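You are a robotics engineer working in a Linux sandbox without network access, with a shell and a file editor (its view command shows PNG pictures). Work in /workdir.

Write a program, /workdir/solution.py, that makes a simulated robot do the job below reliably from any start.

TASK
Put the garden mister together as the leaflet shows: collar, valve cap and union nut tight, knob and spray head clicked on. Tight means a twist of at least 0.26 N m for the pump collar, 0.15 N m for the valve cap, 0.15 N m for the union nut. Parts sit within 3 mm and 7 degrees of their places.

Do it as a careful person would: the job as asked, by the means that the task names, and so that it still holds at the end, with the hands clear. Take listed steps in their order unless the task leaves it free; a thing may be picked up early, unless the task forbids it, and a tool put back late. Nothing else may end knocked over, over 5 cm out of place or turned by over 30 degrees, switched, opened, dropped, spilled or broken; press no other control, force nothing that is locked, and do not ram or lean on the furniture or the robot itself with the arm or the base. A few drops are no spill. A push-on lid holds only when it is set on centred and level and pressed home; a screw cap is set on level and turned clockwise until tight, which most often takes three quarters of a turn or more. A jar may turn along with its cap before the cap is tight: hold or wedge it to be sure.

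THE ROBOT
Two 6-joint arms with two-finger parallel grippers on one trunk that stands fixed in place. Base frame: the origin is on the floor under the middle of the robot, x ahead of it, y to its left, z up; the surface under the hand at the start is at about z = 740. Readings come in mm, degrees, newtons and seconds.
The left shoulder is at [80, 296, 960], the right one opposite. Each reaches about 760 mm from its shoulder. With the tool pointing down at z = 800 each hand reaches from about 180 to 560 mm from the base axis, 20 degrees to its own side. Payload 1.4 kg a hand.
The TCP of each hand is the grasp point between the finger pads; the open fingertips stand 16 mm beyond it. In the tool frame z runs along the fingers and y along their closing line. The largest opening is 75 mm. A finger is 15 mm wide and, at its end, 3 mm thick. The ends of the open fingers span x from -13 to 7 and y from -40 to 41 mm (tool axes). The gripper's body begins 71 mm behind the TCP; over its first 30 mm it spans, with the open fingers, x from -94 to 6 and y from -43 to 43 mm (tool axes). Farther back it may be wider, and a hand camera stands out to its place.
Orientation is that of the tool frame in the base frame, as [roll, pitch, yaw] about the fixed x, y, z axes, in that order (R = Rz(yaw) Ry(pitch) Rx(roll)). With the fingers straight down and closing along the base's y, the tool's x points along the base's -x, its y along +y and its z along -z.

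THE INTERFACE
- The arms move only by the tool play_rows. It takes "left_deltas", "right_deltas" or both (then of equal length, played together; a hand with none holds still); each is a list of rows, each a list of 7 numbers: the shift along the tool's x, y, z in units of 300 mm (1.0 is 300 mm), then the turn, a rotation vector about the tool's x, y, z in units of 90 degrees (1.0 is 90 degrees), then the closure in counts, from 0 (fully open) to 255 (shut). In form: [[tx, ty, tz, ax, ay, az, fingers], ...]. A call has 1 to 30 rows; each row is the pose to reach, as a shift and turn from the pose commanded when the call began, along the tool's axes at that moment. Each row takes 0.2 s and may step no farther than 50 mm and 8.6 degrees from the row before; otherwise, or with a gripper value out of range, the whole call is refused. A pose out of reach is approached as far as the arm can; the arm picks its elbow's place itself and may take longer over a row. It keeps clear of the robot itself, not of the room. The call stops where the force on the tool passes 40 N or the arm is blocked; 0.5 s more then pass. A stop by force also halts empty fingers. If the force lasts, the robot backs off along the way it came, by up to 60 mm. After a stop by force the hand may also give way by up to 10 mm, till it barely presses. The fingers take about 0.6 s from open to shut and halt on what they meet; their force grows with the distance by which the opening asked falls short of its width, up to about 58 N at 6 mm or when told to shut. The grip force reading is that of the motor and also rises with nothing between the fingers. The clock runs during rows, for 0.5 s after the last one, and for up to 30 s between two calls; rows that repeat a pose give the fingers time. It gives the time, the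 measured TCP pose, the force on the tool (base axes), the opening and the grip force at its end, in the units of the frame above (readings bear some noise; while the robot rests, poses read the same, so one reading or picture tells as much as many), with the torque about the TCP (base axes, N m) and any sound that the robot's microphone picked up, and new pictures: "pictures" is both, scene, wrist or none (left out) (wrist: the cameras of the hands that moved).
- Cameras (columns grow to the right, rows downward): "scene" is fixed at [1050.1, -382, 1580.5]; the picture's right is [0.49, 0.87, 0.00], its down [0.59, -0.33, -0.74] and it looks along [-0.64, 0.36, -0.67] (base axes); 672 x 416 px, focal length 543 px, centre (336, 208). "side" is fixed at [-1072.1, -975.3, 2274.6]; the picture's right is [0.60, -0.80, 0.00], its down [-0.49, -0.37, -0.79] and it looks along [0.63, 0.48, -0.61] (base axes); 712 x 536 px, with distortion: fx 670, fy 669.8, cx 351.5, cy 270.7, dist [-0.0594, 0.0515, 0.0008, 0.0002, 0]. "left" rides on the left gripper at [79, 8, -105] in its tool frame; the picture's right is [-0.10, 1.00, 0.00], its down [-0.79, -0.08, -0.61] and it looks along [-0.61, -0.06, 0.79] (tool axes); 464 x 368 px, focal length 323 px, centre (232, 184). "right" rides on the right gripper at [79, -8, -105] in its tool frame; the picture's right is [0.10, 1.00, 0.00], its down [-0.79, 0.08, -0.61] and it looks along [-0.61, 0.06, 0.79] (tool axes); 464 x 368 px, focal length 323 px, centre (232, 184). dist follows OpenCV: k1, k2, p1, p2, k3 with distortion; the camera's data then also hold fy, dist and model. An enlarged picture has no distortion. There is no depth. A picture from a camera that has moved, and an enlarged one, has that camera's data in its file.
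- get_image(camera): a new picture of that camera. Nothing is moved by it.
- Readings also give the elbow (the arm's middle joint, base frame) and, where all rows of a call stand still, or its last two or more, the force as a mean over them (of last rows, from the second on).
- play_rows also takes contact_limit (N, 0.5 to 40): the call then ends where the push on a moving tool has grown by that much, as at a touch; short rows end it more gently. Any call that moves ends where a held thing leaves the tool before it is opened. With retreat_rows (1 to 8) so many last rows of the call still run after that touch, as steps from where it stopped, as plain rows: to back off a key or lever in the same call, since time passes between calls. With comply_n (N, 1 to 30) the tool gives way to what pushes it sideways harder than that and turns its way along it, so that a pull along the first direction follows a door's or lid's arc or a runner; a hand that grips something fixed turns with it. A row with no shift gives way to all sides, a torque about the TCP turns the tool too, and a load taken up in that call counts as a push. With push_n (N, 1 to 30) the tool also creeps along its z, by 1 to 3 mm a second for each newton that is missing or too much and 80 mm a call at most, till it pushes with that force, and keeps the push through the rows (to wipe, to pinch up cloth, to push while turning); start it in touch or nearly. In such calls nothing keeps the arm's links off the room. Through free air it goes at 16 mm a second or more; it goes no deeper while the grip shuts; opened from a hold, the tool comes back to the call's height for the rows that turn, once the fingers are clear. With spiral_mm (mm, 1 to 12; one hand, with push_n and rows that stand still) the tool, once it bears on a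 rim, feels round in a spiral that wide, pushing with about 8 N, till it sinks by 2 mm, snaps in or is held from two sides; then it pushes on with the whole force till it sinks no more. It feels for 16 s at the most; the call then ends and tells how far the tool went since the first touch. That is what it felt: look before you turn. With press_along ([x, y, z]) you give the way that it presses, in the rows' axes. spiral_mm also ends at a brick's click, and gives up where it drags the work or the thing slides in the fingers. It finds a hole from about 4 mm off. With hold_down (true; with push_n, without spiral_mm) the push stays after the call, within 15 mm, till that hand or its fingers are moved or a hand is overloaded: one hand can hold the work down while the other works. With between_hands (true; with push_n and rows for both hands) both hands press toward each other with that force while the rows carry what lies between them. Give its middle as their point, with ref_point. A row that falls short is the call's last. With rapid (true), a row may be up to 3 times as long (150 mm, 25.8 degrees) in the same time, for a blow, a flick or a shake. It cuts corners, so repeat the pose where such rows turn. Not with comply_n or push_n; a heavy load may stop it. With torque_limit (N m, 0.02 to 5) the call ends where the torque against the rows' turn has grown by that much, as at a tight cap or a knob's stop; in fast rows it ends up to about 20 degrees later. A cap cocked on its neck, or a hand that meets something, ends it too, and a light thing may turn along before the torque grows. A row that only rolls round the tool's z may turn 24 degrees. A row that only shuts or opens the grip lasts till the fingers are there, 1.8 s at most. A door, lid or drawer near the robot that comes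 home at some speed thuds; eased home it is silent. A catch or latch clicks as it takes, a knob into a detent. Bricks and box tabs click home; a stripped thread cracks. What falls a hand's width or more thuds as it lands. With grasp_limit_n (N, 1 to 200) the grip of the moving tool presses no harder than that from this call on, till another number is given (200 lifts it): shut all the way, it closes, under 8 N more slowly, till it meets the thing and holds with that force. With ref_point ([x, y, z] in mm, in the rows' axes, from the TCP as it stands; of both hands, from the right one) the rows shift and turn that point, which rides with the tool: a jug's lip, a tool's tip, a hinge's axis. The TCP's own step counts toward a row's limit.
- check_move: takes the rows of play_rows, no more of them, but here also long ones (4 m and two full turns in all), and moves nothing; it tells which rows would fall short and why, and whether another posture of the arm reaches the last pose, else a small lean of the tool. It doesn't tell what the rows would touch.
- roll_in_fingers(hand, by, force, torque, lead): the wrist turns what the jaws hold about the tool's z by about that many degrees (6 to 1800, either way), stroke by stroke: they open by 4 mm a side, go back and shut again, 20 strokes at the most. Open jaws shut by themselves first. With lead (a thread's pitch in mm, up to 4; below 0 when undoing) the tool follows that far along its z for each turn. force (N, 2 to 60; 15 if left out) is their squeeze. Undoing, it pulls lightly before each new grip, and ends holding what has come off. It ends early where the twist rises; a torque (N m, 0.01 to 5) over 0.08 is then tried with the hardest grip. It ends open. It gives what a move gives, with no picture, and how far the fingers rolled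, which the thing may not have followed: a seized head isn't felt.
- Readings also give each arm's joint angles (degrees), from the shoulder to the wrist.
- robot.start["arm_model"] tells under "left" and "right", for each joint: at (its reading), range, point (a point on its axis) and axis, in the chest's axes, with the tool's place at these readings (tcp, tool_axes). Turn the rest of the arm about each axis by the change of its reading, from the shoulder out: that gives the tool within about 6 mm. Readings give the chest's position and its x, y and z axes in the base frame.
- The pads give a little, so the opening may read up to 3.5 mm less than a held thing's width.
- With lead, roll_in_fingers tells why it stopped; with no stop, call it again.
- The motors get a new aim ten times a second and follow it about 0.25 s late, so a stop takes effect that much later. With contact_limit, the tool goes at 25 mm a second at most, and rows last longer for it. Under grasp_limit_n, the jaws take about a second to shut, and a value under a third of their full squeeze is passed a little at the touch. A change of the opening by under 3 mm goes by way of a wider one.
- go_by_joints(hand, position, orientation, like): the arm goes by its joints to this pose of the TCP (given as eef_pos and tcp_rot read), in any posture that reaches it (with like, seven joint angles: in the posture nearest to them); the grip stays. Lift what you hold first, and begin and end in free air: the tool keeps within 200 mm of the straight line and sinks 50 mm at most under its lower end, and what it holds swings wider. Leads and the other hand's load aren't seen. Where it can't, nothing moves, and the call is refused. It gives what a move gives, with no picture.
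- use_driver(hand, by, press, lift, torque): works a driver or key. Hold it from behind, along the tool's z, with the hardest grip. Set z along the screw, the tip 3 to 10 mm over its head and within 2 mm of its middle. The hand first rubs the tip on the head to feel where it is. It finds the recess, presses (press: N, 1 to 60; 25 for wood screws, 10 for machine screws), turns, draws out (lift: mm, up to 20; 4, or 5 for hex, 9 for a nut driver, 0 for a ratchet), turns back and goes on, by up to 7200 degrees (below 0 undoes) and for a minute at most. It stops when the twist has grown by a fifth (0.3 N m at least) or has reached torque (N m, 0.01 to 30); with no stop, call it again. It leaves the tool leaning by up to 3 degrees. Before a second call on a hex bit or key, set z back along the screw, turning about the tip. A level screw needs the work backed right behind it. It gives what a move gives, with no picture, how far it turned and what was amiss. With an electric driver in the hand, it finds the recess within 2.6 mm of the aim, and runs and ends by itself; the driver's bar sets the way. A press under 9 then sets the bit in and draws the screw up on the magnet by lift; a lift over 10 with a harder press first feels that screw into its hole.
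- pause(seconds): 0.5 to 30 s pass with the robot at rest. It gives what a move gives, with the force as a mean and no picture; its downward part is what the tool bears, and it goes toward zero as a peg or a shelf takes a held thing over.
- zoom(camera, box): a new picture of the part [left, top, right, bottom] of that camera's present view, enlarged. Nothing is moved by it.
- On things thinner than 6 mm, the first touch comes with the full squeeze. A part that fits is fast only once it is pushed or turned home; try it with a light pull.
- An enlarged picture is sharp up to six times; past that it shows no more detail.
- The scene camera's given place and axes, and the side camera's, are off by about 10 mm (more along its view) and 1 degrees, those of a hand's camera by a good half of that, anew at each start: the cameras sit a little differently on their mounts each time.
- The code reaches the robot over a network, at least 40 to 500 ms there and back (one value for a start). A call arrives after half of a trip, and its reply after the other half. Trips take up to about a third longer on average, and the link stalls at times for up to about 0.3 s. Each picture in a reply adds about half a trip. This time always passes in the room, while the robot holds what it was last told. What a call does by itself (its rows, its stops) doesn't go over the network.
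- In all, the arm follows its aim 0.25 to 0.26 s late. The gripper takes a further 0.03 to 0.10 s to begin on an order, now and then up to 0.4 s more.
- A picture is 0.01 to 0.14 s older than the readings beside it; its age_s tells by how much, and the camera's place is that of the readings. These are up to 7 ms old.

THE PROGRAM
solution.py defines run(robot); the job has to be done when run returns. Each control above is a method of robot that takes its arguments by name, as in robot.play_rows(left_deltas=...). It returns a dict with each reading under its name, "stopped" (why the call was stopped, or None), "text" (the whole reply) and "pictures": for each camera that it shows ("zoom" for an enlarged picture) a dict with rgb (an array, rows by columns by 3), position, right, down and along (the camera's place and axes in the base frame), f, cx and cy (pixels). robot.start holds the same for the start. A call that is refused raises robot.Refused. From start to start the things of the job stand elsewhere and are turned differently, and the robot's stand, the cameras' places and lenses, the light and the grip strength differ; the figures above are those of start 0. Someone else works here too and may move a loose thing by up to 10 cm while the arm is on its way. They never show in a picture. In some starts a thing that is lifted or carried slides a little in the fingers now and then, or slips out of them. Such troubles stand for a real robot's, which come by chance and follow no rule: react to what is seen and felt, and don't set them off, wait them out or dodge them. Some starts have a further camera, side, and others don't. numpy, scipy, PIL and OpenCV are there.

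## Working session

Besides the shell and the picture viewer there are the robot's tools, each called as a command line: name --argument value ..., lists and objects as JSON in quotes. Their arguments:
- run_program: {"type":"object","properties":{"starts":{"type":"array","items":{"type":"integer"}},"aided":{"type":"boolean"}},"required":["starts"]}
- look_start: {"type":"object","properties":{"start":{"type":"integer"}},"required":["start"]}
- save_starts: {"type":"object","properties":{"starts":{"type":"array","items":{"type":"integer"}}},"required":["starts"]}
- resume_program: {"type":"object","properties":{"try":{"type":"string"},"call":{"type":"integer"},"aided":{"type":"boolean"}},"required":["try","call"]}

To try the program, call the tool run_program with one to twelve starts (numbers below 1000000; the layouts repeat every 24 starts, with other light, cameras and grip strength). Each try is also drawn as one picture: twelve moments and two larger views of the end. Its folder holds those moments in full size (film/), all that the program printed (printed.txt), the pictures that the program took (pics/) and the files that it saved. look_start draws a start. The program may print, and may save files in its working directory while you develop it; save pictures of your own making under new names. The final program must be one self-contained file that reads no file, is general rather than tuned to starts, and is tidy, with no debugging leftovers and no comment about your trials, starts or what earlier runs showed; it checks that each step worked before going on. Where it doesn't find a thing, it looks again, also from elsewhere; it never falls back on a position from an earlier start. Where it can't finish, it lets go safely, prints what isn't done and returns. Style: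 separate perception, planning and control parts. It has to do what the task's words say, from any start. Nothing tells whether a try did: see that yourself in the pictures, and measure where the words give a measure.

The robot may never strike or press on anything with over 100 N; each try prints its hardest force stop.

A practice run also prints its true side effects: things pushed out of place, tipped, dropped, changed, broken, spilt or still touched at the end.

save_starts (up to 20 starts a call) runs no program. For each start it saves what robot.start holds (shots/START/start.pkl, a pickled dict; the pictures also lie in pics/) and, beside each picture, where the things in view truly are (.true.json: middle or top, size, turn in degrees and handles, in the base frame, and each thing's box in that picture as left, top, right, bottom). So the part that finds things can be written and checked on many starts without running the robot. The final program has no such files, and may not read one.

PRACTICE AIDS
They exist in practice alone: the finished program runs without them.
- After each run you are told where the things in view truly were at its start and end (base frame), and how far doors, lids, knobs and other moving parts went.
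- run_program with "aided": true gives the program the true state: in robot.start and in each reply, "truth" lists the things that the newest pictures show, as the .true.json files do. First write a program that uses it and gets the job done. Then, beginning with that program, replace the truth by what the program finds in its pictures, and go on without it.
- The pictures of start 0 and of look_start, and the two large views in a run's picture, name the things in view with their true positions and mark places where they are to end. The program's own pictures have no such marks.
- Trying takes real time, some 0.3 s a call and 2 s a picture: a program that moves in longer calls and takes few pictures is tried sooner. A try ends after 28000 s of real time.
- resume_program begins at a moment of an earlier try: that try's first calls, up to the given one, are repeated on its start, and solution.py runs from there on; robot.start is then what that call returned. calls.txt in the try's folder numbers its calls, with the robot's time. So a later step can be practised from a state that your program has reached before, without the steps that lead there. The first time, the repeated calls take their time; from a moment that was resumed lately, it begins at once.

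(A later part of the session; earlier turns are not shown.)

```bash
cd /workdir; cat src/a_geometry.py src/b_parts.py
```

```text
"""Assembles the garden mister with two arms and their hand cameras.

Lengths are in mm and angles in radians unless a name says otherwise. A pose is a 4 x 4 matrix.
The file runs from models (parts, arms) over perception and planning to control and the job itself.
"""
import re
from copy import copy
from dataclasses import dataclass, field, replace
from functools import cached_property, lru_cache
from itertools import product

import cv2
import numpy as np
from scipy.linalg import block_diag
from scipy.spatial import ConvexHull, cKDTree
from scipy.spatial.transform import Rotation

# ======================================================================================
# Geometry
# ======================================================================================

DEG = np.pi / 180
UP = np.array([0.0, 0.0, 1.0])
HANDS = ("left", "right")
TABLE_Z = 740.0
TRAY_Z = 744.0


class Trouble(Exception):
    """A step did not work out."""


def unit(v):
    return v / np.linalg.norm(v, axis=-1, keepdims=True)


def wrap(angle):
    return (angle + np.pi) % (2 * np.pi) - np.pi


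def bearing(v):
    return np.arctan2(v[..., 1], v[..., 0])


def heading(angle):
    return np.stack([np.cos(angle), np.sin(angle), np.zeros_like(angle)], -1)


def rotation(vector):
    return Rotation.from_rotvec(vector).as_matrix()


def rotation_vector(matrix):
    return Rotation.from_matrix(matrix).as_rotvec()


def about(axis, angle):
    """Rotation matrices about coordinate axis 0, 1 or 2, for any array of angles."""
    angle = np.asarray(angle, float)
    i, j = (axis + 1) % 3, (axis + 2) % 3
    out = np.zeros(angle.shape + (3, 3))
    out[..., axis, axis] = 1
    out[..., i, i] = out[..., j, j] = np.cos(angle)
    out[..., j, i] = np.sin(angle)
    out[..., i, j] = -np.sin(angle)
    return out


def pose(position=(0, 0, 0), rot=np.eye(3)):
    position = np.asarray(position, float)
    out = np.zeros(np.broadcast_shapes(position.shape[:-1], rot.shape[:-2]) + (4, 4))
    out[..., :3, :3], out[..., :3, 3], out[..., 3, 3] = rot, position, 1
    return out


def invert(T):
    return np.linalg.inv(T)


def apply(T, points):
    """Points (..., n, 3) or one point (3,), carried by the pose or poses T."""
    points = np.asarray(points, float)
    if points.ndim == 1:
        return T[..., :3, :3] @ points + T[..., :3, 3]
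    return points @ np.swapaxes(T[..., :3, :3], -1, -2) + T[..., None, :3, 3]


def shifted(T, shift):
    return pose(shift) @ T


def turned(T, vector, centre):
    """T turned by a rotation vector about a point, both in the base frame."""
    R = rotation(vector)
    return pose(centre - R @ centre, R) @ T


def tilt_of(T):
    return np.arccos(np.clip(T[2, 2], -1, 1))


def stands(T):
    return tilt_of(T) < 12 * DEG


def levelled(T, like, point):
    """T tipped about one of its points till it leans as another pose does."""
    return turned(T, np.cross(T[:3, :3] @ like[2, :3], UP), apply(T, point))


def blend(A, B, fractions):
    """Poses on the straight way from A to B."""
    t = np.asarray(fractions, float)[:, None]
    turn = rotation_vector(A[:3, :3].T @ B[:3, :3])
    return pose(A[:3, 3] + t * (B[:3, 3] - A[:3, 3]), A[:3, :3] @ rotation(t * turn))


def distance(A, B):
    """Shift and turn between two poses."""
    return np.linalg.norm(A[:3, 3] - B[:3, 3]), np.linalg.norm(rotation_vector(A[:3, :3].T @ B[:3, :3]))


def box(xs, ys, zs):
    return np.array([(x, y, z) for x in xs for y in ys for z in zs], float)


def thinned(points, cell):
    return points[np.unique(np.round(points / cell), axis=0, return_index=True)[1]]


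def hand_rotation(yaw, tilt):
    """Tool axes with the camera's side facing away from `yaw` and the fingers tilted towards it."""
    return about(2, yaw) @ about(1, -np.asarray(tilt, float)) @ np.diag([-1.0, 1.0, -1.0])


# ======================================================================================
# Models of the parts
# ======================================================================================


class Lathe:
    """A solid of revolution about z, given by its profile of (radius, height), the outside running upwards."""

    def __init__(self, *profile, open_ends=False):
        self.profile = np.array(profile, float)
        closed = np.allclose(self.profile[0], self.profile[-1])
        self.rims = self.profile[1:-1] if open_ends else self.profile[:-1] if closed else self.profile

    def blocks(self, eye, points, margin=0.25):
        """Whether the solid lies between the eye and each point."""
        d = unit(eye - points)
        (x, y, z), (dx, dy, dz) = points.T[:, :, None], d.T[:, :, None]
        (r0, z0), (r1, z1) = self.profile[:-1].T, self.profile[1:].T
        with np.errstate(all="ignore"):
            t = (z0 - z) / dz
            r = np.hypot(x + t * dx, y + t * dy)
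            hit = (z0 == z1) & (t > margin) & ((r - r0) * (r - r1) < 0)
            slope = (r1 - r0) / (z1 - z0)
            r = r0 + slope * (z - z0)
            a, b = dx ** 2 + dy ** 2 - (slope * dz) ** 2, x * dx + y * dy - r * slope * dz
            root = np.sqrt(b * b - a * (x ** 2 + y ** 2 - r ** 2))
            for t in ((-b - root) / a, (-b + root) / a):
                hit |= (root > margin * abs(a)) & (t > margin) & ((z + t * dz - z0) * (z + t * dz - z1) <= 0)
        return hit.any(1)

    def edges(self, eye, step):
        """Points and tangents along the rims and the contour lines."""
        found = []
        for r, z in self.rims[self.rims[:, 0] > 0.5]:
            count = int(np.clip(2 * np.pi * r / step, 10, 90))
            angle = bearing(eye) + (np.arange(count) + 0.5) * 2 * np.pi / count
            found.append((r * heading(angle) + z * UP, heading(angle + np.pi / 2)))
        for (r0, z0), (r1, z1) in zip(self.profile[:-1], self.profile[1:]):
            if z1 - z0 > 2.4:
                cosine = (r0 - (r1 - r0) * (z0 - eye[2]) / (z1 - z0)) / (np.hypot(*eye[:2]) + 1e-6)
                for side in (-1, 1) if abs(cosine) < 1 else ():
                    out = heading(bearing(eye) + side * np.arccos(cosine))
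                    found += Wire([r0 * out + z0 * UP, r1 * out + z1 * UP]).edges(eye, step)
        return found

    def surface(self, step):
        rings = [a + t * (b - a) for a, b in zip(self.profile[:-1], self.profile[1:])
                 for t in np.arange(0, 1, min(1, step / np.linalg.norm(b - a)))]
        return np.concatenate([r * heading(np.arange(0, 2 * np.pi, step / max(r, 4))) + z * UP for r, z in rings])


class Coil(Lathe):
    """A tube wound from wire. Its turns show as edges on the side of the eye."""

    def __init__(self, inner, outer, height, pitch):
        super().__init__((inner, 0), (outer, 0), (outer, height), (inner, height), (inner, 0))
        self.ridge, self.rise, self.turns = outer + 0.3, pitch / (2 * np.pi), np.arange(0.9 * pitch, height - pitch / 2, pitch)

    def edges(self, eye, step):
        angles = np.linspace(-70, 70, int(np.clip(15 / step, 5, 30))) * DEG
        arc = self.ridge * heading(bearing(eye) + angles) + np.outer(self.rise * angles, UP)
        return super().edges(eye, step) + [(arc + z * UP, unit(np.gradient(arc, axis=0))) for z in self.turns]


class Wire:
    """A line through corner points that shows as an edge and hides nothing."""

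    def __init__(self, corners):
        self.corners = np.array(corners, float)

    def blocks(self, eye, points):
        return np.zeros(len(points), bool)

    def edges(self, eye, step):
        found = []
        for a, b in zip(self.corners[:-1], self.corners[1:]):
            count = int(np.clip(np.linalg.norm(b - a) / step, 1, 45))
            found.append((a + (np.arange(count)[:, None] + 0.5) / count * (b - a), np.tile(unit(b - a), (count, 1))))
        return found


class Block:
    """The convex hull of some points, which hides things but shows no edges."""

    def __init__(self, corners, margin=0.0):
        hull = ConvexHull(corners)
        self.planes = np.unique(hull.equations.round(5), axis=0) - [0, 0, 0, margin]
        self.triangles = hull.points[hull.simplices]

    def blocks(self, eye, points):
        start = points @ self.planes[:, :3].T + self.planes[:, 3]
        rate = (eye - points) @ self.planes[:, :3].T + 1e-9
        enter = np.where(rate < 0, -start / rate, 0).max(1)
        return enter < np.where(rate > 0, -start / rate, 1).min(1)

    def edges(self, eye, step):
        return []

    def surface(self, step):
        u, v = np.meshgrid(*[np.linspace(0, 1, int(np.ptp(self.triangles, axis=1).max() / step) + 2)] * 2)
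        return (np.stack([1 - u, u * v, u * (1 - v)], -1).reshape(-1, 3) @ self.triangles).reshape(-1, 3)


@dataclass
class Body:
    """Shapes, each with its pose in the body, at a pose in the base frame."""

    pieces: list
    pose: np.ndarray

    @property
    def ragged(self):
        return isinstance(self.pieces[0][0], Coil)

    def blocks(self, eye, points):
        hit = np.zeros(len(points), bool)
        for shape, seat in self.pieces:
            local = invert(self.pose @ seat)
            hit |= shape.blocks(apply(local, eye), apply(local, points))
        return hit

    def about(self, point):
        """The same body with its origin at a point."""
        return Body([(shape, pose(-point) @ self.pose @ seat) for shape, seat in self.pieces], pose(point))

    def outline(self, eye, step):
        """Points and tangents of the edges that the body itself does not hide from the eye."""
        points, tangents = [], []
        for shape, seat in self.pieces:
            T = self.pose @ seat
            for p, t in shape.edges(apply(invert(T), eye), step):
                points.append(apply(T, p))
                tangents.append(t @ T[:3, :3].T)
        points, tangents = np.concatenate(points), np.concatenate(tangents)
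        seen = ~self.blocks(eye, points)
        return points[seen], tangents[seen]


@dataclass(eq=False)
class Kind:
    """What a part looks like. Its origin is on its axis at its foot.

    `colours` are rings (radius, height, colour) on the round main shape. A part that is not round has `extras`,
    further shapes with their poses, and `marks`, coloured points (x, y, z, colour) that tell how it is turned.
    `clarity` is the share of the model's edges that truly show.
    """

    name: str
    shape: Lathe
    colours: list
    extras: list = field(default_factory=list)
    marks: list = field(default_factory=list)
    clarity: float = 1.0

    @property
    def radius(self):
        return self.shape.profile[:, 0].max()

    @property
    def height(self):
        return self.shape.profile[:, 1].max()

    @property
    def centre(self):
        return (self.shape.profile[:, 1].min() + self.height) / 2 * UP

    @cached_property
    def cloud(self):
        """Points all over the part's surface."""
        points = np.concatenate([apply(seat, shape.surface(5)) for shape, seat in self.body(pose()).pieces])
        return thinned(points, 9 if np.ptp(points[:, 0]) > 150 else 4.5)

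    def body(self, T):
        return Body([(self.shape, pose())] + self.extras, T)

    def clearing(self, tilt, height):
        """How far above the floor the point of the axis at some height is when the part is tilted."""
        radii, heights = np.vstack([self.shape.profile, [0, 0]]).T
        return (radii * abs(np.sin(tilt)) - (heights - height) * np.cos(tilt)).max()

    def tilted(self, tilt, spin=0.0):
        """The part's pose when it touches the floor with its middle over the origin."""
        return pose(self.clearing(tilt, self.centre[2]) * UP, about(1, tilt) @ about(2, spin)) @ pose(-self.centre)

    @lru_cache(maxsize=None)
    def settles(self, tilt_deg):
        """The tilt, in whole degrees, at which the part comes to rest when it is let go at another."""
        tilt_deg, balance = min(abs(tilt_deg), 360 - abs(tilt_deg)), self.cloud[:, 2].mean()
        lowest = min((tilt_deg, tilt_deg - 1, tilt_deg + 1), key=lambda tilt: self.clearing(tilt * DEG, balance))
        return tilt_deg if lowest == tilt_deg else self.settles(lowest)

    def surely_settles(self, tilt_deg):
        return self.settles(tilt_deg - 9) == self.settles(tilt_deg) == self.settles(tilt_deg + 9)

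    @cached_property
    def rests(self):
        """The tilts, in whole degrees, at which the part may be found after a fall. The spring is alike at both ends."""
        rests = {0} | {self.settles(tilt) for tilt in range(181) if self.surely_settles(tilt)}
        return [0] if self is TANK else sorted(rests - {180} if self is SPRING else rests)


def threaded_port(outer, bore, top):
    return Lathe((outer, 117), (outer, TANK_TOP), (outer, top - 0.85), (outer - 0.85, top), (bore + 1.1, top),
                 (bore, top - 1.1), (bore, 110), open_ends=True)


TANK_TOP, VALVE, NECK, OUTLET = 118.0, 67.0, 0.0, -67.0
PORTS = {VALVE: threaded_port(10.9, 6.66, 133.8), NECK: threaded_port(25.8, 20.05, 142), OUTLET: threaded_port(10.9, 4.37, 133.8)}
TANK_HULL = [(sx * x, sy * y, z) for sx in (-1, 1) for sy in (-1, 1) for z, inset in ((0, 0), (106, 0), (TANK_TOP - 0.5, 12))
             for x, y in ((98 - inset, 30), (92 - inset, 50 - inset), (70, 58 - inset))]
NOZZLE = Lathe((5.95, 10), (5.95, 24), (6.45, 24), (6.45, 30), (2.4, 36), (0, 36), open_ends=True)
NOZZLE_MIDDLE = np.array([23, 0, 20.7])

TANK = Kind("tank", PORTS[NECK], [(23, 142, "white"), (25.8, 131, "white")],
            [(PORTS[x], pose([x, 0, 0])) for x in (VALVE, OUTLET)]
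            + [(Block(TANK_HULL), pose()), (Block(box((-147, -98), (-8, 8), (18, 103))), pose())],
            [(x, y, TANK_TOP, "white") for x in (-82, -42, 42, 82) for y in (-28, 28)]
            + [(x, 0, z, "green") for x, z in ((-110, 98), (-120, 98), (-130, 96), (-139, 82), (-139, 65))])
PIN = Kind("valve pin", Lathe((0, 0), (6.45, 0), (6.45, 6.4), (2.95, 6.4), (2.95, 36.8), (2, 37.8), (0, 37.8)),
           [(6.45, 3, "red"), (3.5, 0, "red"), (4.7, 6.4, "red"), (2.95, 18, "red"), (2.95, 30, "red")])
SPRING = Kind("valve spring", Coil(4.65, 5.85, 19.3, 2.83),
              [(5.95, 5, "steel"), (5.95, 14, "steel"), (5.3, 19.3, "steel"), (5.3, 0, "steel")], clarity=0.85)
CAP = Kind("valve cap", Lathe((11.5, 0), (14.55, 0), (14.55, 19.9), (13.5, 21), (3.65, 21), (3.65, 18), (11.5, 18), (11.5, 0)),
           [(14.55, 10, "red"), (7, 21, "red"), (11.5, 21, "red"), (13, 0, "red"), (8, 18, "red")])
TUBE = Kind("dip tube", Lathe((0, 0), (4.1, 0), (4.1, 108), (9.55, 108), (9.55, 116.1), (4.3, 116.1), (4.3, 110), (0, 110)),
            [(4.1, z, "white") for z in (45, 65, 85)] + [(7.2, 116.1, "white")])
RISER = Kind("riser pipe", Lathe((0, 0), (3.7, 0), (3.7, 5.5), (9.5, 5.5), (9.5, 8.4), (4.47, 8.4), (4.47, 72.2), (3.28, 73.4),
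                                 (0, 73.4)),
             [(7.2, 8.4, "brass")] + [(4.47, z, "brass") for z in (25, 45, 65)])
NUT = Kind("union nut", Lathe((11.5, 0), (14.55, 0), (14.55, 23.85), (13.5, 24.9), (5.1, 24.9), (5.1, 22), (11.5, 22), (11.5, 0)),
           [(14.55, 12, "black"), (8, 24.9, "black"), (11.5, 24.9, "black"), (13, 0, "black"), (8, 22, "black")])
SEAL = Kind("neck seal", Lathe((18.5, 0), (19.7, 0), (19.7, 3.6), (25.45, 3.6), (25.45, 8.8), (19.6, 8.8), (18.5, 7.7), (18.5, 0)),
            [(22.3, 8.8, "black"), (25.45, 6, "black"), (23, 3.6, "black")], clarity=0.85)
BARREL = Kind("pump barrel", Lathe((0, 0), (18.07, 0), (18.07, 91.5), (25.5, 91.5), (25.5, 99.15), (16.8, 99.15), (15.33, 97.7),
                                   (15.33, 5), (0, 5)),
              [(18.07, 25, "white"), (18.07, 60, "white"), (21, 99.15, "white"), (10, 0, "white")])
PLUNGER = Kind("pump plunger", Lathe((0, 0), (13.9, 0), (14.9, 1), (14.9, 12.85), (6, 12.85), (6, 133.5), (4.5, 135), (0, 135)),
               [(10.5, 12.85, "black"), (9, 0, "black")] + [(6, z, "white") for z in (40, 80, 120)])
BUSH = Kind("guide bush", Lathe((6.35, 0), (15, 0), (15, 7.2), (20, 7.2), (20, 9.8), (11, 9.8), (11, 22), (10, 23), (6.35, 23),
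                                (6.35, 0)),
            [(15.5, 9.8, "orange"), (11, 16, "orange"), (8.3, 23, "orange"), (11, 0, "orange"), (18, 7.2, "orange")])
COLLAR = Kind("pump collar", Lathe((26.5, 0), (29.75, 0), (29.75, 27.7), (28.05, 29.4), (11.7, 29.4), (11.7, 26.8), (26.5, 26.8),
                                   (26.5, 0)),
              [(29.75, 14, "black"), (16, 29.4, "black"), (24, 29.4, "black"), (28, 0, "black"), (19, 26.8, "black")])
HEAD = Kind("spray head", Lathe((4.6, 0), (10.95, 0), (10.95, 26.65), (8, 29.7), (0, 29.7)),
            [(10.95, 8, "green"), (10.95, 20, "green"), (5, 29.7, "green"), (8, 0, "green")],
            [(NOZZLE, pose([0, 0, 20.7], about(1, np.pi / 2)))],
            [(x, 0, 20.7, colour) for x, colour in ((16, "green"), (20, "green"), (27, "brass"), (31, "brass"))])
KNOB = Kind("pump knob", Lathe((6.2, 0), (11, 0), (11, 17.55), (19.95, 17.55), (19.95, 26), (16.45, 29.55), (0, 29.55)),
            [(19.95, 22, "green"), (6, 29.55, "green"), (14, 29.55, "green"), (8.6, 0, "green"), (16, 17.55, "green")])
KINDS = (TANK, PIN, SPRING, CAP, TUBE, RISER, NUT, SEAL, BARREL, PLUNGER, BUSH, COLLAR, HEAD, KNOB)


@dataclass(eq=False)
class Step:
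    """A line of the leaflet. Heights of a part are those of its foot above the table."""

    kind: Kind
    port: float        # where along the tank it goes
    seat: float        # its height when home
    low: float         # how near its foot the fingers reach
    width: float       # its width there
    squeeze: float     # N
    gates: tuple       # the heights at which it has to find its way into or over something
    rest: float = 0    # how far above its seat it comes to rest before it is screwed or clicked on
    twist: float = 0   # N m at which it counts as tight, if it is screwed on
    drop: float = 0    # how far it is left to slide down by itself
    wall: float = 0    # the radius of its wall, if it is so soft that it has to be taken by that

    @property
    def pitch(self):
        """How far a screwed part sinks per radian."""
        return self.rest / THREAD_TURN

    @property
    def clicks(self):
        return self.rest > 0 and not self.twist

    @property
    def set_on(self):
        """How far above its seat it is let go."""
        return self.rest if self.twist else 0

    def place(self, above_seat=0.0):
        """Its pose on the tank."""
        return pose([self.port, 0, self.seat + above_seat], about(2, -np.pi / 2))


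THREAD_TURN = 915 * DEG  # from resting on the thread to tight
STEPS = (
    Step(PIN, VALVE, 116, 26, 5.9, 20, (133.8,)),
    Step(SPRING, VALVE, 122.6, 11, 11.9, 12, (153.8, 133.8), drop=4),
    Step(CAP, VALVE, 125.9, 7, 28.5, 25, (136,), 5.1, 0.15),
    Step(TUBE, OUTLET, 25.8, 109, 19, 25, (133.8,)),
    Step(RISER, OUTLET, 136.6, 45, 8.9, 25, (141.9,)),
    Step(NUT, OUTLET, 125.9, 9, 28.5, 25, (210, 135), 5.1, 0.15),
    Step(SEAL, NECK, 138.4, 4, 7, 12, (142,), wall=22),
    Step(BARREL, NECK, 55.4, 91, 50, 25, (147.2,)),
    Step(PLUNGER, NECK, 59.5, 108, 12, 25, (154.8,)),
    Step(BUSH, NECK, 147.6, 14, 22, 20, (194.5, 154.6)),
    Step(COLLAR, NECK, 131.3, 11, 58.5, 30, (154.8,), 7.8, 0.26),
    Step(HEAD, OUTLET, 196.3, 12, 22, 40, (210,), 6),
    Step(KNOB, NECK, 178, 18, 40, 40, (194.5,), 5),
)
```

```bash
cd /workdir; cat src/c_arm.py src/k_control.py
```

```text
# ======================================================================================
# Model of the arms and hands
# ======================================================================================

SHOULDER_OFFSET, UPPER_ARM, FOREARM, WRIST_LINK = 20.0, 264.0, 252.24, 74.0
ELBOW_STRAIGHT = 13.8 * DEG
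WRIST_IN_TOOL = np.array([-44.02, 0.0, -166.25])
JOINT_LOW = np.array([-100, -70, 35, -86, -75, -114]) * DEG
JOINT_HIGH = np.array([100, 112, 168, 86, 75, 114]) * DEG
STRETCH = np.array([0, 0, 9, 0, 0, 0]) * DEG  # a straighter elbow upsets the force reading, so it is kept for far parts
JOINT_STIFFNESS = np.array([250, 300, 230, 12, 11, 9]) * 1e3  # N mm / rad
FULL_OPENING = 75.0
PINCH = np.array([1.0, 0.0, 14.0])  # the point of the tool that the axis of a held part runs through

# Edges of a finger that its own camera sees against the background, as (x, distance from the pad, z).
FINGER_EDGES = ([(6.5, 2.72, 16), (6.5, 6.8, -7.5)], [(6.5, 0, 16), (-3.5, 0, 16), (-19, 0, 1.1)])
# Convex pieces of a finger, in the same terms.
FINGER_PIECES = (
    [(7, 0, 16.3), (7, 3, 16.3), (-4, 0, 16.3), (-4, 3, 16.3), (7, 0, -8), (7, 7.3, -8), (-29, 0, -8), (-29, 7.3, -8)],
    [(7, 0, -8), (7, 7.3, -8), (-29, 0, -8), (-29, 7.3, -8), (7, 0, -46), (7, 26, -46), (-50, 0, -23),
     (-50, 15, -23), (-50, 0, -46), (-50, 26, -46)],
    [(-50, 0, -23), (-50, 15, -23), (-94, 0, -33), (-94, 20, -33), (-50, 0, -46), (-50, 26, -46), (-94, 0, -46),
     (-94, 26, -46)],
    box((-94, 7), (0, 26), (-46, -62)),
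)
# Boxes of the rest of the hand: rails, motor and wrist, camera stalk.
HAND_BOXES = (((-94, 7), (-46, 46), (-92, -60)), ((-94, -10), (-34, 34), (-250, -92)), ((-10, 80), (-14, 14), (-128, -112)))
CAMERA_HOUSING = box((-16, 16), (-16, 16), (-32, 1))


def other(hand):
    return HANDS[hand == HANDS[0]]


def outward(hand):
    """The sign of y on that hand's side."""
    return 1.0 if hand == "left" else -1.0


def arm_base(hand):
    return np.array([60.0, 300.0 * outward(hand), 960.0])


def skeleton(hand, q):
    """Shoulder, elbow and the two ends of the wrist link, (..., 4, 3), for joint angles (..., 6)."""
    upper = q[..., 1]
    fore, link = upper + q[..., 2] - ELBOW_STRAIGHT, q[..., 1:4].sum(-1)
    angles = np.stack([np.full_like(upper, np.pi / 2), upper, fore, link], -1)[..., None]
    directions = np.sin(angles) * heading(q[..., :1]) + np.cos(angles) * UP
    return arm_base(hand) + np.cumsum(directions * [[SHOULDER_OFFSET], [UPPER_ARM], [FOREARM], [WRIST_LINK]], -2)


def forward(hand, q):
    """Tool poses for joint angles (..., 6)."""
    R = about(2, q[..., 0]) @ about(1, q[..., 1:4].sum(-1) - np.pi) @ about(0, q[..., 4]) @ hand_rotation(q[..., 5], 0)
    return pose(skeleton(hand, q)[..., 3, :] - R @ WRIST_IN_TOOL, R)


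def inverse(hand, T):
    """Joint angles for tool poses. Out of reach, the elbow comes out straight."""
    wrist = apply(T, WRIST_IN_TOOL) - arm_base(hand)
    swing = bearing(wrist)
    R = about(2, -swing) @ T[..., :3, :3]
    pitch = np.arctan2(R[..., 0, 2], -R[..., 2, 2])
    q5 = np.arcsin(np.clip(R[..., 1, 2], -1, 1))
    rest = about(0, -q5) @ about(1, pitch) @ R
    q6 = np.arctan2(-rest[..., 1, 0], -rest[..., 0, 0])
    out = np.hypot(wrist[..., 0], wrist[..., 1]) - SHOULDER_OFFSET - WRIST_LINK * np.sin(pitch)
    up = wrist[..., 2] + WRIST_LINK * np.cos(pitch)
    bend = np.arccos(np.clip((out ** 2 + up ** 2 - UPPER_ARM ** 2 - FOREARM ** 2) / (2 * UPPER_ARM * FOREARM), -1, 1))
    upper = np.arctan2(up, out) + np.arctan2(FOREARM * np.sin(bend), UPPER_ARM + FOREARM * np.cos(bend))
    q2, q3 = np.pi / 2 - upper, bend + ELBOW_STRAIGHT
    return np.stack([swing, q2, q3, wrap(np.pi - q2 - q3 - pitch), q5, q6], -1)


def bent(hand, q, force):
    """The aims with which the soft joints, held at q, make the fingers push with a force."""
    pinch = apply(forward(hand, q[..., None, :] + 1e-5 * np.eye(7, 6)), PINCH)
    levers = (pinch[..., :6, :] - pinch[..., 6:, :]) / 1e-5
    return q + (levers * force[..., None, :]).sum(-1) / JOINT_STIFFNESS


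def nominal_mount(hand):
    """The hand camera (right, down, along) in the tool frame."""
    s = outward(hand)
    axes = np.array([[-0.098 * s, 0.9952, 0], [-0.7871, -0.0774 * s, -0.612], [-0.6091, -0.06 * s, 0.7908]]).T
    return pose([79.4, 8 * s, -105], Rotation.from_matrix(axes).as_matrix())


def finger_points(points, side, opening):
    points = np.array(points, float)
    points[:, 1] = side * (points[:, 1] + opening / 2)
    return points


def hand_pieces(hand, opening):
    """Corner points of the convex pieces of a hand, in the tool frame, fingers first."""
    pieces = [finger_points(p, side, opening) for p in FINGER_PIECES for side in (-1, 1)]
    return pieces + [box(*ranges) for ranges in HAND_BOXES] + [apply(nominal_mount(hand), CAMERA_HOUSING)]


class ArmModel:
    """Turns the pose that the motors read into the true one, and back.

    The errors are: six joint zeros, a shift of the base, the seat of the hand (shift, turn) and three sags.
    """

    ERROR_SPREAD = np.r_[np.array([1, 1.2, 1.2, 4, 2, 1.5]) * DEG, 18, 8, 6, [1.5] * 3, [0.4 * DEG] * 3, [0.5 * DEG] * 3]

    USUAL_ERRORS = np.zeros(18)

    def __init__(self, hand):
        self.hand = hand
        self.errors = self.USUAL_ERRORS
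        self.mount = nominal_mount(hand)

    @staticmethod
    def _joint_errors(q, errors):
        fore = np.sin(q[..., 1] + q[..., 2] - ELBOW_STRAIGHT)
        loads = np.stack([np.sin(q[..., 1]) + 0.7 * fore - 1, fore - 1, np.sin(q[..., 1:4].sum(-1))], -1)
        return errors[:6] + (errors[15:] * loads) @ np.eye(6)[1:4]

    @staticmethod
    def _seat(errors):
        return pose(errors[9:12], rotation(errors[12:15]))

    def tool(self, q, errors=None):
        """The true tool pose at read joint angles."""
        e = self.errors if errors is None else errors
        return pose(e[6:9]) @ forward(self.hand, q + self._joint_errors(q, e)) @ self._seat(e)

    def joints(self, T):
        """The joint angles to be read when the tool is truly at T."""
        e = self.errors
        true = inverse(self.hand, pose(-e[6:9]) @ T @ invert(self._seat(e)))
        return true - self._joint_errors(true - e[:6], e)

    def slack(self, T, stretch=False):
        """How far the joints stay from their limits at tool poses T; below zero where out of reach."""
        q = self.joints(T)
        miss = np.linalg.norm(self.tool(q)[..., :3, 3] - T[..., :3, 3], axis=-1)
        return np.where(miss < 0.5, np.minimum(q - JOINT_LOW + stretch * STRETCH, JOINT_HIGH - q).min(-1), -1.0)


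# ======================================================================================
# Control: the link to the robot
# ======================================================================================


def read_pose(reply, hand):
    return pose(reply[f"{hand}_eef_pos"], Rotation.from_euler("xyz", reply[f"{hand}_tcp_rot"], degrees=True).as_matrix())


def eased(count):
    """Fractions of a way that start and end gently."""
    t = np.arange(1, count + 1) / count
    return 0.5 * t + 0.5 * t * t * (3 - 2 * t)


class Link:
    """Moves the arms in true poses and hands back pictures as views.

    `aims` are the joint angles at which the arms would come to rest in free air, and `pushes` the forces that the
    commands add to them by way of the joints' softness.
    """

    def __init__(self, robot, scene):
        self.robot, self.scene, self.arms, self.reply = robot, scene, scene.arms, robot.start
        self.closure = dict.fromkeys(HANDS, 0.0)
        self.first_pictures = {hand: self.reply["pictures"][hand] for hand in HANDS}
        self.given_mount = {h: invert(read_pose(self.reply, h)) @ camera_pose(self.first_pictures[h]) for h in HANDS}
        self.aims = {hand: self.joints(hand) for hand in HANDS}
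        self.pushes = {hand: np.zeros(3) for hand in HANDS}
        self.clicks = 0

    def joints(self, hand):
        return inverse(hand, read_pose(self.reply, hand))

    def tool(self, hand):
        return self.arms[hand].tool(self.joints(hand))

    def aim(self, hand):
        return self.arms[hand].tool(self.aims[hand])

    def opening(self, hand):
        return self.reply[f"{hand}_width"]

    def force(self, hand):
        return np.array(self.reply[f"{hand}_force"])

    def twist(self, hand, centre):
        """The torque with which the hand turns something clockwise about the vertical through a point."""
        return self.reply[f"{hand}_wrist_torque"][2] + np.cross(self.tool(hand)[:3, 3] - centre, self.force(hand))[2] / 1000

    @property
    def crowded(self):
        """Whether the last move ended because the robot found the arms too near each other."""
        return "other arm" in self.reply["text"]

    def play(self, paths, new_pushes=None, **options):
        """Plays joint paths of equal length and goes over to new pushes on the way; both are given by hand.

        Returns whether they ran to their end.
        """
        tracks = {}
        for hand, path in paths.items():
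            pushes = np.linspace(self.pushes[hand], (new_pushes or self.pushes).get(hand), max(len(path), 2))
            tracks[hand] = np.hstack([np.vstack([self.aims[hand], path]), np.vstack([pushes, pushes[-1]])[:len(path) + 1]])
        while True:
            commands = {hand: forward(hand, bent(hand, track[:, :6], track[:, 6:])) for hand, track in tracks.items()}
            steps = np.concatenate([twist_between(poses[:-1], poses[1:]) for poses in commands.values()])
            if (np.linalg.norm(steps.reshape(-1, 2, 3), axis=-1) < [45, 8 * DEG]).all():
                break
            tracks = {hand: np.insert(t, range(1, len(t)), (t[:-1] + t[1:]) / 2, 0) for hand, t in tracks.items()}
        for first in range(0, len(steps) // len(paths), 30):
            rows = {}
            for hand, poses in commands.items():
                moves = invert(poses[first]) @ poses[first + 1:first + 31]
                rows[f"{hand}_deltas"] = np.column_stack([moves[:, :3, 3] / 300, rotation_vector(moves[:, :3, :3]) / (90 * DEG),
                                                          np.full(len(moves), self.closure[hand])]).tolist()
            self.reply = self.robot.play_rows(**rows, pictures="none", **options)
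            self.clicks += bool(re.search("heard:.*(snap|click)", self.reply["text"]))
            self.scene.arm_margin += 8 * self.crowded
            cut_short = self.reply["stopped"] or "out of reach" in self.reply["text"]
            for hand, track in tracks.items():
                self.aims[hand], self.pushes[hand] = (self.joints(hand), np.zeros(3)) if cut_short else np.split(
                    track[:first + 31][-1], [6])
            if cut_short:
                return False
        return True

    def relax(self, hand):
        """Takes the arm to be at rest where it is."""
        self.aims[hand], self.pushes[hand] = self.joints(hand), np.zeros(3)

    def stay(self, hand, rows=2, push=None, **options):
        return self.play({hand: np.tile(self.aims[hand], (rows, 1))}, None if push is None else {hand: push}, **options)

    def let_up(self, hand):
        """Takes the strain off an arm, if there is any, and leaves it where it is."""
        shift, turn = distance(self.tool(hand), self.aim(hand))
        if self.pushes[hand].any() or shift > 2.5 or turn > 1.5 * DEG:
            self.play({hand: np.linspace(self.aims[hand], self.joints(hand), 5)[1:]}, {hand: np.zeros(3)})

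    def push_for(self, hand, force):
        """The push that should make a tool in touch bear straight down with that force, going by what it feels now."""
        return self.pushes[hand] + 0.5 * (self.force(hand) - force * UP)

    def press(self, hand, force):
        """Bears straight down on what the tool touches. Returns whether the tool found a hold."""
        for push in range(5):
            if not self.stay(hand, 3 if push else 5, push=self.push_for(hand, force) if push else -force * UP):
                return False
            if distance(self.tool(hand), self.aim(hand))[0] > 12:
                self.let_up(hand)
                return False
            if np.linalg.norm(self.force(hand) - force * UP) < 3:
                break
        return True

    def swing(self, routes, **options):
        """Goes by the joints through the stops of each hand's route."""
        paths = {}
        for hand, stops in routes.items():
            stops = np.array([self.aims[hand], *stops])
            fine = np.concatenate([np.linspace(a, b, 20) for a, b in zip(stops[:-1], stops[1:])])
            poses = forward(hand, fine)
            steps = twist_between(poses[:-1], poses[1:])
            effort = np.maximum(np.linalg.norm(steps[:, :3], axis=1) / 30, np.linalg.norm(steps[:, 3:], axis=1) / (5.5 * DEG))
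            paths[hand] = fine, np.append(0, np.cumsum(np.maximum(effort, abs(np.diff(fine, axis=0)).max(1) / (6 * DEG))))
        fractions = np.append(eased(int(max(effort[-1] for _, effort in paths.values())) + 2), 1)
        return self.play({hand: np.column_stack([np.interp(fractions * effort[-1], effort, column) for column in fine.T])
                          for hand, (fine, effort) in paths.items()}, **options)

    def slide(self, hand, goal, step=15.0, **options):
        """Goes to a pose in a straight line, by about `step` mm a row."""
        shift, turn = distance(self.aim(hand), goal)
        count = int(max(shift / step, turn / (4 * DEG))) + 1
        return self.play({hand: self.arms[hand].joints(blend(self.aim(hand), goal, np.append(eased(count), 1)))}, **options)

    def circle(self, hand, centre, angle, sink=0.0, new_pushes=None, **options):
        """Turns the tool about the vertical through a point. A hand that only gets a new push holds still."""
        start, fractions = self.aim(hand), np.append(eased(int(abs(angle) / (6 * DEG)) + 1), 1)
        poses = np.array([shifted(turned(start, t * angle * UP, centre), -t * sink * UP) for t in fractions])
        paths = {h: np.tile(self.aims[h], (len(poses), 1)) for h in new_pushes or ()}
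        return self.play({**paths, hand: self.arms[hand].joints(poses)}, new_pushes, **options)

    def reach(self, hand, goal, step=15.0, tolerance=0.9, corrections=3):
        """Slides to a pose in free air and takes up what the soft joints fall short of it."""
        for correction in range(corrections + 1):
            shift, turn = distance(self.tool(hand), goal)
            if shift + 60 * turn < tolerance:
                break
            if correction:
                self.aims[hand] = self.joints(hand)
            if not self.slide(hand, goal, step):
                raise Trouble(f"the {hand} arm was stopped")

    def set_opening(self, hand, opening):
        """The opening for the rows that follow."""
        self.closure[hand] = float(255 * (1 - np.clip(opening / FULL_OPENING, 0, 1)))

    def wanted_opening(self, hand):
        return FULL_OPENING * (1 - self.closure[hand] / 255)

    def grip(self, hand, opening, **options):
        self.set_opening(hand, opening)
        self.stay(hand, **options)
        return self.opening(hand)

    def as_view(self, hand, picture):
        arm = self.arms[hand]
        joints = inverse(hand, camera_pose(picture) @ invert(self.given_mount[hand]))
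        hands = [hand_body(h, self.opening(h), arm.tool(joints) if h == hand else self.tool(h)) for h in HANDS]
        return View(picture, hand, joints, arm.tool(joints) @ arm.mount, hands)

    def view(self, hand):
        return self.as_view(hand, self.robot.get_image(camera=hand)["pictures"][hand])

    def closeup(self, hand, points, margin):
        """An enlarged view of some points and `margin` mm around them, or None if they are out of sight."""
        lens = self.first_pictures[hand]
        local = apply(invert(self.tool(hand) @ self.arms[hand].mount), points)
        pixels = [lens["cx"], lens["cy"]] + lens["f"] * local[:, :2] / np.maximum(local[:, 2:], 1)
        pad = margin * lens["f"] / max(local[:, 2].min(), 50)
        low, high = np.maximum(pixels.min(0) - pad, 0), np.minimum(pixels.max(0) + pad, PICTURE_SIZE)
        if (high - low < 8).any():
            return None
        size = PICTURE_SIZE * np.clip(((high - low) / PICTURE_SIZE).max(), 1 / 5.9, 0.99)
        corner = np.clip((low + high - size) / 2, 0, PICTURE_SIZE - size)
        reply = self.robot.zoom(camera=hand, box=np.append(corner, corner + size).tolist())
        return self.as_view(hand, reply["pictures"]["zoom"])
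```

```bash
cd /workdir; cat src/m_skills.py src/p_job.py
```

```text
# ======================================================================================
# Control: taking a part and fitting it
# ======================================================================================

RAKING_FORCE = 2.5
NUDGES = [np.zeros(3)] * 3 + list(1.1 * heading(np.arange(6) * 2 * np.pi / 3 + np.arange(6) // 3 * np.pi / 3))


class Skill:
    def __init__(self, observer):
        self.observer, self.link, self.scene, self.mover = observer, observer.link, observer.scene, observer.mover


class Insertion(Skill):
    """Lowers a held part into its place. Its own hand's camera and the free hand's watch it from two sides."""

    def __init__(self, observer, step, hand, rot):
        super().__init__(observer)
        self.step, self.kind, self.hand, self.rot = step, step.kind, hand, rot
        self.lookers, self.alignment, self.clicks = [hand], None, self.link.clicks
        self.top = stack_top(self.scene, step)

    @property
    def clicked(self):
        return self.step.clicks and self.link.clicks > self.clicks

    @property
    def part(self):
        return self.alignment.part(self.link.tool(self.hand))

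    @property
    def doubt(self):
        return self.alignment.doubt(self.link.tool(self.hand))

    def above(self, height):
        """The part's pose with its foot at that height over the port."""
        return pose(apply(self.scene.tank, [self.step.port, 0, height]), self.rot)

    def watch(self, gate):
        """Brings the free hand's camera to where it sees the part meet a gate, across the last camera's view."""
        link, scene, kind, helper, load = self.link, self.scene, self.kind, other(self.hand), self.mover.loads[self.hand]
        tools = [self.above(height) @ invert(load.grip) for height in (gate + 8, self.top + 25, self.step.seat)]
        held = kind.body(self.above(gate + 8))
        features = [apply(scene.tank, scene.top_ring(self.step.port, gate + 1)),
                    apply(held.pose, kind.cloud[kind.cloud[:, 2] < 12][::3])]
        features += [apply(held.pose, kind.cloud[kind.cloud[:, 0] > 20])] if kind.marks else []
        other_arm = np.concatenate([self.mover.cloud(self.hand, q)
                                    for q in scene.arms[self.hand].joints(np.array(tools + [backed(tools[2])]))])
        last = self.lookers[-1]
        eye = ((tools[0] if last == self.hand else link.tool(last)) @ scene.arms[last].mount)[:3, 3]
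        joints = plan_viewpoint(Room(scene, (), other_arm), helper, self.above(gate)[:3, 3], features,
                                [scene.mister(), held, hand_body(self.hand, load.width, tools[0])], eye)
        if joints is not None:
            link.set_opening(helper, 3)
            self.mover.travel(helper, joints)
            self.lookers = [self.hand, helper]

    def views(self, height):
        """Views of where the part's foot meets the mister, at about that height, or else of the whole of both."""
        kind, alignment = self.kind, self.alignment
        if height is None:
            points = np.concatenate([apply(self.scene.tank, TANK.cloud[TANK.cloud[:, 2] > TANK_TOP + 1]),
                                     apply(self.part, kind.cloud)])
        else:
            ring = np.append(alignment.spot[:2], height - 5) + max(kind.radius, 12) * heading(np.arange(8) * np.pi / 4)
            points = np.concatenate([ring, ring - 16 * UP, apply(self.part, kind.cloud[kind.cloud[:, 2] < 28])])
        return list(filter(None, [self.link.closeup(hand, apply(alignment.seen_by(hand), points), 6) for hand in self.lookers]))

    def look(self, height=None, other_guesses=()):
        """Brings the alignment up to date. If a camera misses the part, that may have slid in the fingers."""
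        views, mister, tool = self.views(height), self.scene.mister(), self.link.tool(self.hand)
        found, self.alignment = max(((guess.take_in(height, views, mister, tool), guess)
                                     for guess in (self.alignment, *other_guesses)), key=lambda f: f[0][:, 1].sum())
        if (found[:, 1] < 0).any():
            looser = copy(self.alignment)
            looser.loosen(1, 1, 3.5)
            again = looser.take_in(height, views, mister, tool)
            found, self.alignment = (again, looser) if again.sum() > found.sum() + 1.2 else (found, self.alignment)
        if not (found > 0).any(0).all():
            raise Trouble(f"the {self.kind.name} and the tank do not show as expected")

    def first_look(self):
        """A part that is not round may have turned as it was gripped, so several turns are tried."""
        load, spot = self.observer.check_load(self.hand), self.above(self.step.gates[0])[:3, 3]
        self.alignment, *others = [Alignment(self.hand, spot, self.kind, load.grip @ pose(rot=about(2, spin * DEG)), load.slid)
                                   for spin in ((0, -7, 7, -14, 14) if self.kind.marks else (0,))]
        self.look(None, others)

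    def hover(self, gate, nudge):
        """Brings the part over a gate, as the cameras see it, and the higher the less sure they are."""
        link, hand = self.link, self.hand
        goal = shifted(self.above(gate + np.clip(3 + 2.5 * self.doubt, 5, 14)), nudge)
        for _ in range(4):
            link.reach(hand, self.alignment.tool_for(goal), step=8)
            self.look(goal[2, 3])
            shift, turn = distance(self.part, goal)
            if shift < 1.2 and turn < 1.5 * DEG:
                break
        link.reach(hand, self.alignment.tool_for(goal), tolerance=0.7)

    def sink(self, height):
        """Lowers the part's foot to a height. Returns by how much it falls short."""
        link, hand, way = self.link, self.hand, self.part[2, 3] - TABLE_Z - height
        link.slide(hand, shifted(link.aim(hand), -way * UP), step=3 if way < 20 else 5, contact_limit=9)
        if link.crowded:
            raise Trouble("the watching arm is in the way")
        return self.part[2, 3] - TABLE_Z - height + 0.3 * max(link.force(hand)[2] - 1.5, 0)

    def enter(self, gate, height):
        """Takes the foot through a gate. A second viewpoint helps where the first leaves doubt or has misled."""
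        for attempt, nudge in enumerate(NUDGES):
            self.hover(gate, nudge)
            if attempt == 2 or attempt < 2 and self.doubt > 0.9:
                self.watch(gate)
                self.alignment.loosen(0.05, 1, 0)
                self.look()
                self.hover(gate, nudge)
            if self.sink(height) < 3 or self.clicked:
                return
            self.link.slide(self.hand, self.alignment.tool_for(self.above(gate + 6)), step=5)
            self.alignment.loosen(0.05, 0.05, 0.6)
        raise Trouble(f"the {self.kind.name} does not go in")

    def run(self):
        step, link, hand = self.step, self.link, self.hand
        self.mover.travel(hand, self.scene.arms[hand].joints(self.above(self.top + 25) @ invert(self.mover.loads[hand].grip)))
        self.watch(step.gates[0])
        self.first_look()
        if self.top > step.gates[0] + 1:
            link.reach(hand, self.alignment.tool_for(self.above(self.top + 8)), step=8, corrections=0)
        end = step.seat + step.rest + step.drop - 1
        for gate in step.gates:
            self.enter(gate, max(gate - 5, end))
        short, tank = self.sink(end) if step.gates[-1] - 5 > end and not self.clicked else 0, self.scene.tank
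        if short > 12:
            raise Trouble(f"the {self.kind.name} is stuck on its way in")
        if short > 3 and self.kind is SPRING and not self.observer.spring_is_around_pin(hand, self.alignment.seen_by(hand) @ tank):
            raise Trouble("the valve spring has missed the pin")
        for force in (8, 14, 20) if step.clicks else ():
            if not self.clicked:
                link.press(hand, force)


class Fitter(Skill):
    """Each skill ends with the hands in free air, also when it gives up."""

    def approach(self, kind, hand, hold):
        """Brings the tool to a pose given in a loose part's axes, with a last look on the way. Returns the part's pose."""
        link, T = self.link, self.scene.loose[kind].pose
        self.mover.travel(hand, self.scene.arms[hand].joints(backed(T @ hold)))
        try:
            T = self.observer.locate(hand, kind, T)
            link.reach(hand, backed(T @ hold, 25), corrections=0)
            if not self.observer.inspect(hand, kind, T, resting_prior(kind, T, 1.4)):
                link.reach(hand, backed(T @ hold), corrections=0)
                T = self.observer.locate(hand, kind, T)
                link.reach(hand, backed(T @ hold, 25), corrections=0)
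            link.reach(hand, backed(T @ hold, 4), step=7)
        except Trouble:
            link.slide(hand, backed(T @ hold))
            raise
        link.slide(hand, T @ hold, step=2)
        return T

    def pick(self, step, taking):
        link, scene, kind, hand = self.link, self.scene, step.kind, taking.hand
        link.set_opening(hand, taking.opening)
        T = self.approach(kind, hand, taking.tool)
        link.grip(hand, 0, grasp_limit_n=step.squeeze)
        if not self.mover.grips(hand, taking.width):
            self.mover.let_go(hand, taking.opening)
            self.mover.withdraw(hand)
            raise Trouble(f"the fingers did not close on the {kind.name}")
        grip = invert(link.tool(hand)) @ T
        grip[1, 3] -= apply(grip @ taking.tool, PINCH)[1]
        self.mover.loads[hand] = Load(kind, grip, taking.width, taking.final)
        del scene.loose[kind]
        if not self.mover.lift(hand, lifting_height(scene, step, T)):
            raise Trouble(f"the {kind.name} did not come up")
        scene.solve()

    def rake(self, kind, raking):
        link, scene, hand, T = self.link, self.scene, raking.hand, self.scene.loose[kind].pose
        link.set_opening(hand, 0)
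        T = self.approach(kind, hand, invert(T) @ shifted(T @ raking.tool, 12 * UP))
        tool = T @ raking.tool
        link.slide(hand, tool, step=4)
        link.stay(hand, 4, push=-RAKING_FORCE * UP)
        link.slide(hand, shifted(tool, raking.pull), step=4)
        self.mover.lift(hand, 20)
        self.mover.withdraw(hand)
        scene.lose(kind, T[:3, 3] + raking.pull)

    def put_down(self, hand, T):
        """Lets the held part go at T. Unless it stands there, it has to be looked for anew."""
        link, scene, load = self.link, self.scene, self.mover.loads[hand]
        self.mover.travel(hand, scene.arms[hand].joints(shifted(T, 30 * UP) @ invert(load.grip)))
        tool = T @ invert(self.observer.check_load(hand).grip)
        link.reach(hand, shifted(tool, 6 * UP), step=8)
        link.slide(hand, shifted(link.aim(hand), -9 * UP), step=2, contact_limit=6)
        self.mover.let_go(hand, load.width + 12)
        self.mover.withdraw(hand)
        scene.lose(load.kind, T[:3, 3])
        if stands(T):
            scene.place(load.kind, pose(T[:3, 3] * [1, 1, 0] + scene.floor(T[:3, 3]) * UP, T[:3, :3]))
            self.observer.locate(hand, load.kind, scene.loose[load.kind].pose)
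            scene.solve()

    def fit(self, step, hand, rot):
        """Sets the held part in its place and lets it go. Returns whether it was heard to click."""
        load, insertion = self.mover.loads[hand], Insertion(self.observer, step, hand, rot)
        try:
            insertion.run()
        except Trouble:
            self.mover.lift(hand, max(hovering_height(self.scene, step) - (self.link.tool(hand) @ load.grip)[2, 3], 0))
            raise
        self.mover.let_go(hand, load.width + 9)
        self.mover.withdraw(hand)
        self.scene.fitted[step.kind] = step.place(step.set_on)
        return insertion.clicked


# ======================================================================================
# The job
# ======================================================================================

ATTEMPTS = 9


def sits_well(step, seat, above_seat):
    """Whether a pose on the mister is the right one. It cannot be too low, so that is put down to the picture."""
    off = twist_between(step.place(above_seat), seat)
    return off[2] < 2.5 and np.hypot(*off[:2]) < 3.5 and np.linalg.norm(off[3:]) < 6 * DEG


class Job:
    """Works through the leaflet. What comes next follows from where the part is: lost, loose, held or on the mister."""

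    def __init__(self, robot):
        self.scene = Scene()
        self.link = Link(robot, self.scene)
        self.mover = Mover(self.link, self.scene)
        self.observer = Observer(self.link, self.scene, self.mover)
        self.fitter, self.screwer = Fitter(self.observer), Screwer(self.observer)
        self.done = []
        self.hand = HANDS[0]  # the one that was last at work
        self.takings = 0      # how often the present part has been taken

    def find(self, step):
        """Looks for a lost part. One that was lost over its port may have dropped into its place."""
        scene, port = self.scene, apply(self.scene.tank, [step.port, 0, 0])
        over_port = scene.lost_at is not None and np.linalg.norm((scene.lost_at - port)[:2]) < 25
        if over_port and next(self.observer.seats(self.hand, step, step.set_on), None) is not None:
            scene.fitted[step.kind] = step.place(step.set_on)
        elif self.observer.search([step.kind], scene.lost_at, fallen=True):
            raise Trouble(f"the {step.kind.name} is nowhere to be seen")

    def take(self, step):
        plan = plan_taking(self.scene, step, choosy=not self.takings)
        if not plan or self.takings > 8:
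            raise Trouble(f"there is no way to bring the {step.kind.name} to the mister")
        self.hand = plan.hand
        if isinstance(plan, Raking):
            self.fitter.rake(step.kind, plan)
        else:
            self.fitter.pick(step, plan)
        self.takings += 1

    def deliver(self, step):
        planner, load = CarryPlanner(self.scene, step), self.observer.check_load(self.hand)
        goal = planner.placing(self.hand, load) if load.final else None
        if goal is None:
            self.put_down(planner)
        elif self.fitter.fit(step, self.hand, goal[:3, :3]):
            self.done.append(step)

    def put_down(self, planner):
        goal = planner.putting_down(self.hand, self.mover.loads[self.hand])
        if goal is None:
            raise Trouble(f"there is no place to put the {planner.kind.name} down")
        self.fitter.put_down(self.hand, goal)

    def check_seat(self, step):
        """Looks at a part on the mister. If it has come off, or sits badly and can be taken again, it counts as loose."""
        scene, kind, seat = self.scene, step.kind, None
        above_seat = scene.fitted[kind][2, 3] - step.seat
        for seat in self.observer.seats(self.hand, step, above_seat):
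            if sits_well(step, seat, above_seat):
                return
        if step.twist and above_seat < step.rest - 0.5:
            if seat is not None and seat[2, 3] > step.seat + above_seat + 2.5:
                scene.fitted[kind] = step.place(min(seat[2, 3] - step.seat, step.rest - 1))
                raise Trouble(f"the {kind.name} has not gone down its thread")
        elif self.takings < 3 and (seat is not None or not self.observer.search([kind], scene.tank[:3, 3], fallen=True)):
            del scene.fitted[kind]
            scene.lost_at = apply(scene.tank, [step.port, 0, 0])
            if seat is not None:
                scene.place(kind, scene.tank @ seat)
            raise Trouble(f"the {kind.name} does not sit in its place")

    def finish(self, step):
        self.check_seat(step)
        if step.twist:
            self.hand = self.screwer.screw(step)
            self.check_seat(step)
        self.done.append(step)

    def advance(self, step):
        if self.mover.loads[self.hand]:
            self.deliver(step)
        elif step.kind in self.scene.fitted:
            self.finish(step)
        elif step.kind in self.scene.loose:
            self.take(step)
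        else:
            self.find(step)

    def recover(self):
        """Notices a part that has left the fingers, and looks for the tank if that may be to blame."""
        hand, load = self.hand, self.mover.loads[self.hand]
        if load:
            self.link.stay(hand, 4)
            if not self.mover.grips(hand, load.width):
                self.scene.lose(load.kind, np.append(apply(self.link.tool(hand) @ load.grip, load.kind.centre)[:2], TABLE_Z))
                self.mover.let_go(hand, load.width + 9)
        if load or self.scene.fitted.keys() - {step.kind for step in self.done}:
            self.observer.find_tank()

    def complete(self, step):
        self.takings, self.scene.lost_at = 0, None
        for attempt in range(ATTEMPTS):
            try:
                if attempt:
                    self.recover()
                while step not in self.done:
                    self.advance(step)
                return
            except Trouble as trouble:
                print(f"Trouble: {trouble}.")
        raise Trouble(f"the {step.kind.name} could not be fitted")

    def stand_down(self, step):
        """Puts down what is still held and takes both arms away."""
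        if self.mover.loads[self.hand]:
            self.put_down(CarryPlanner(self.scene, step))
        for hand in (self.hand, other(self.hand)):
            self.mover.park(hand)


def run(robot):
    job, step = Job(robot), STEPS[0]
    try:
        job.observer.survey()
        for step in STEPS:
            job.complete(step)
    except (Trouble, robot.Refused) as trouble:
        print(f"Giving up: {trouble}.")
    try:
        job.stand_down(step)
    except (Trouble, robot.Refused) as trouble:
        print(f"The arms could not be cleared away: {trouble}.")
    left = [step.kind.name for step in STEPS if step not in job.done]
    print(f"Not done: {', '.join(left)}." if left else "The mister is put together.")
```

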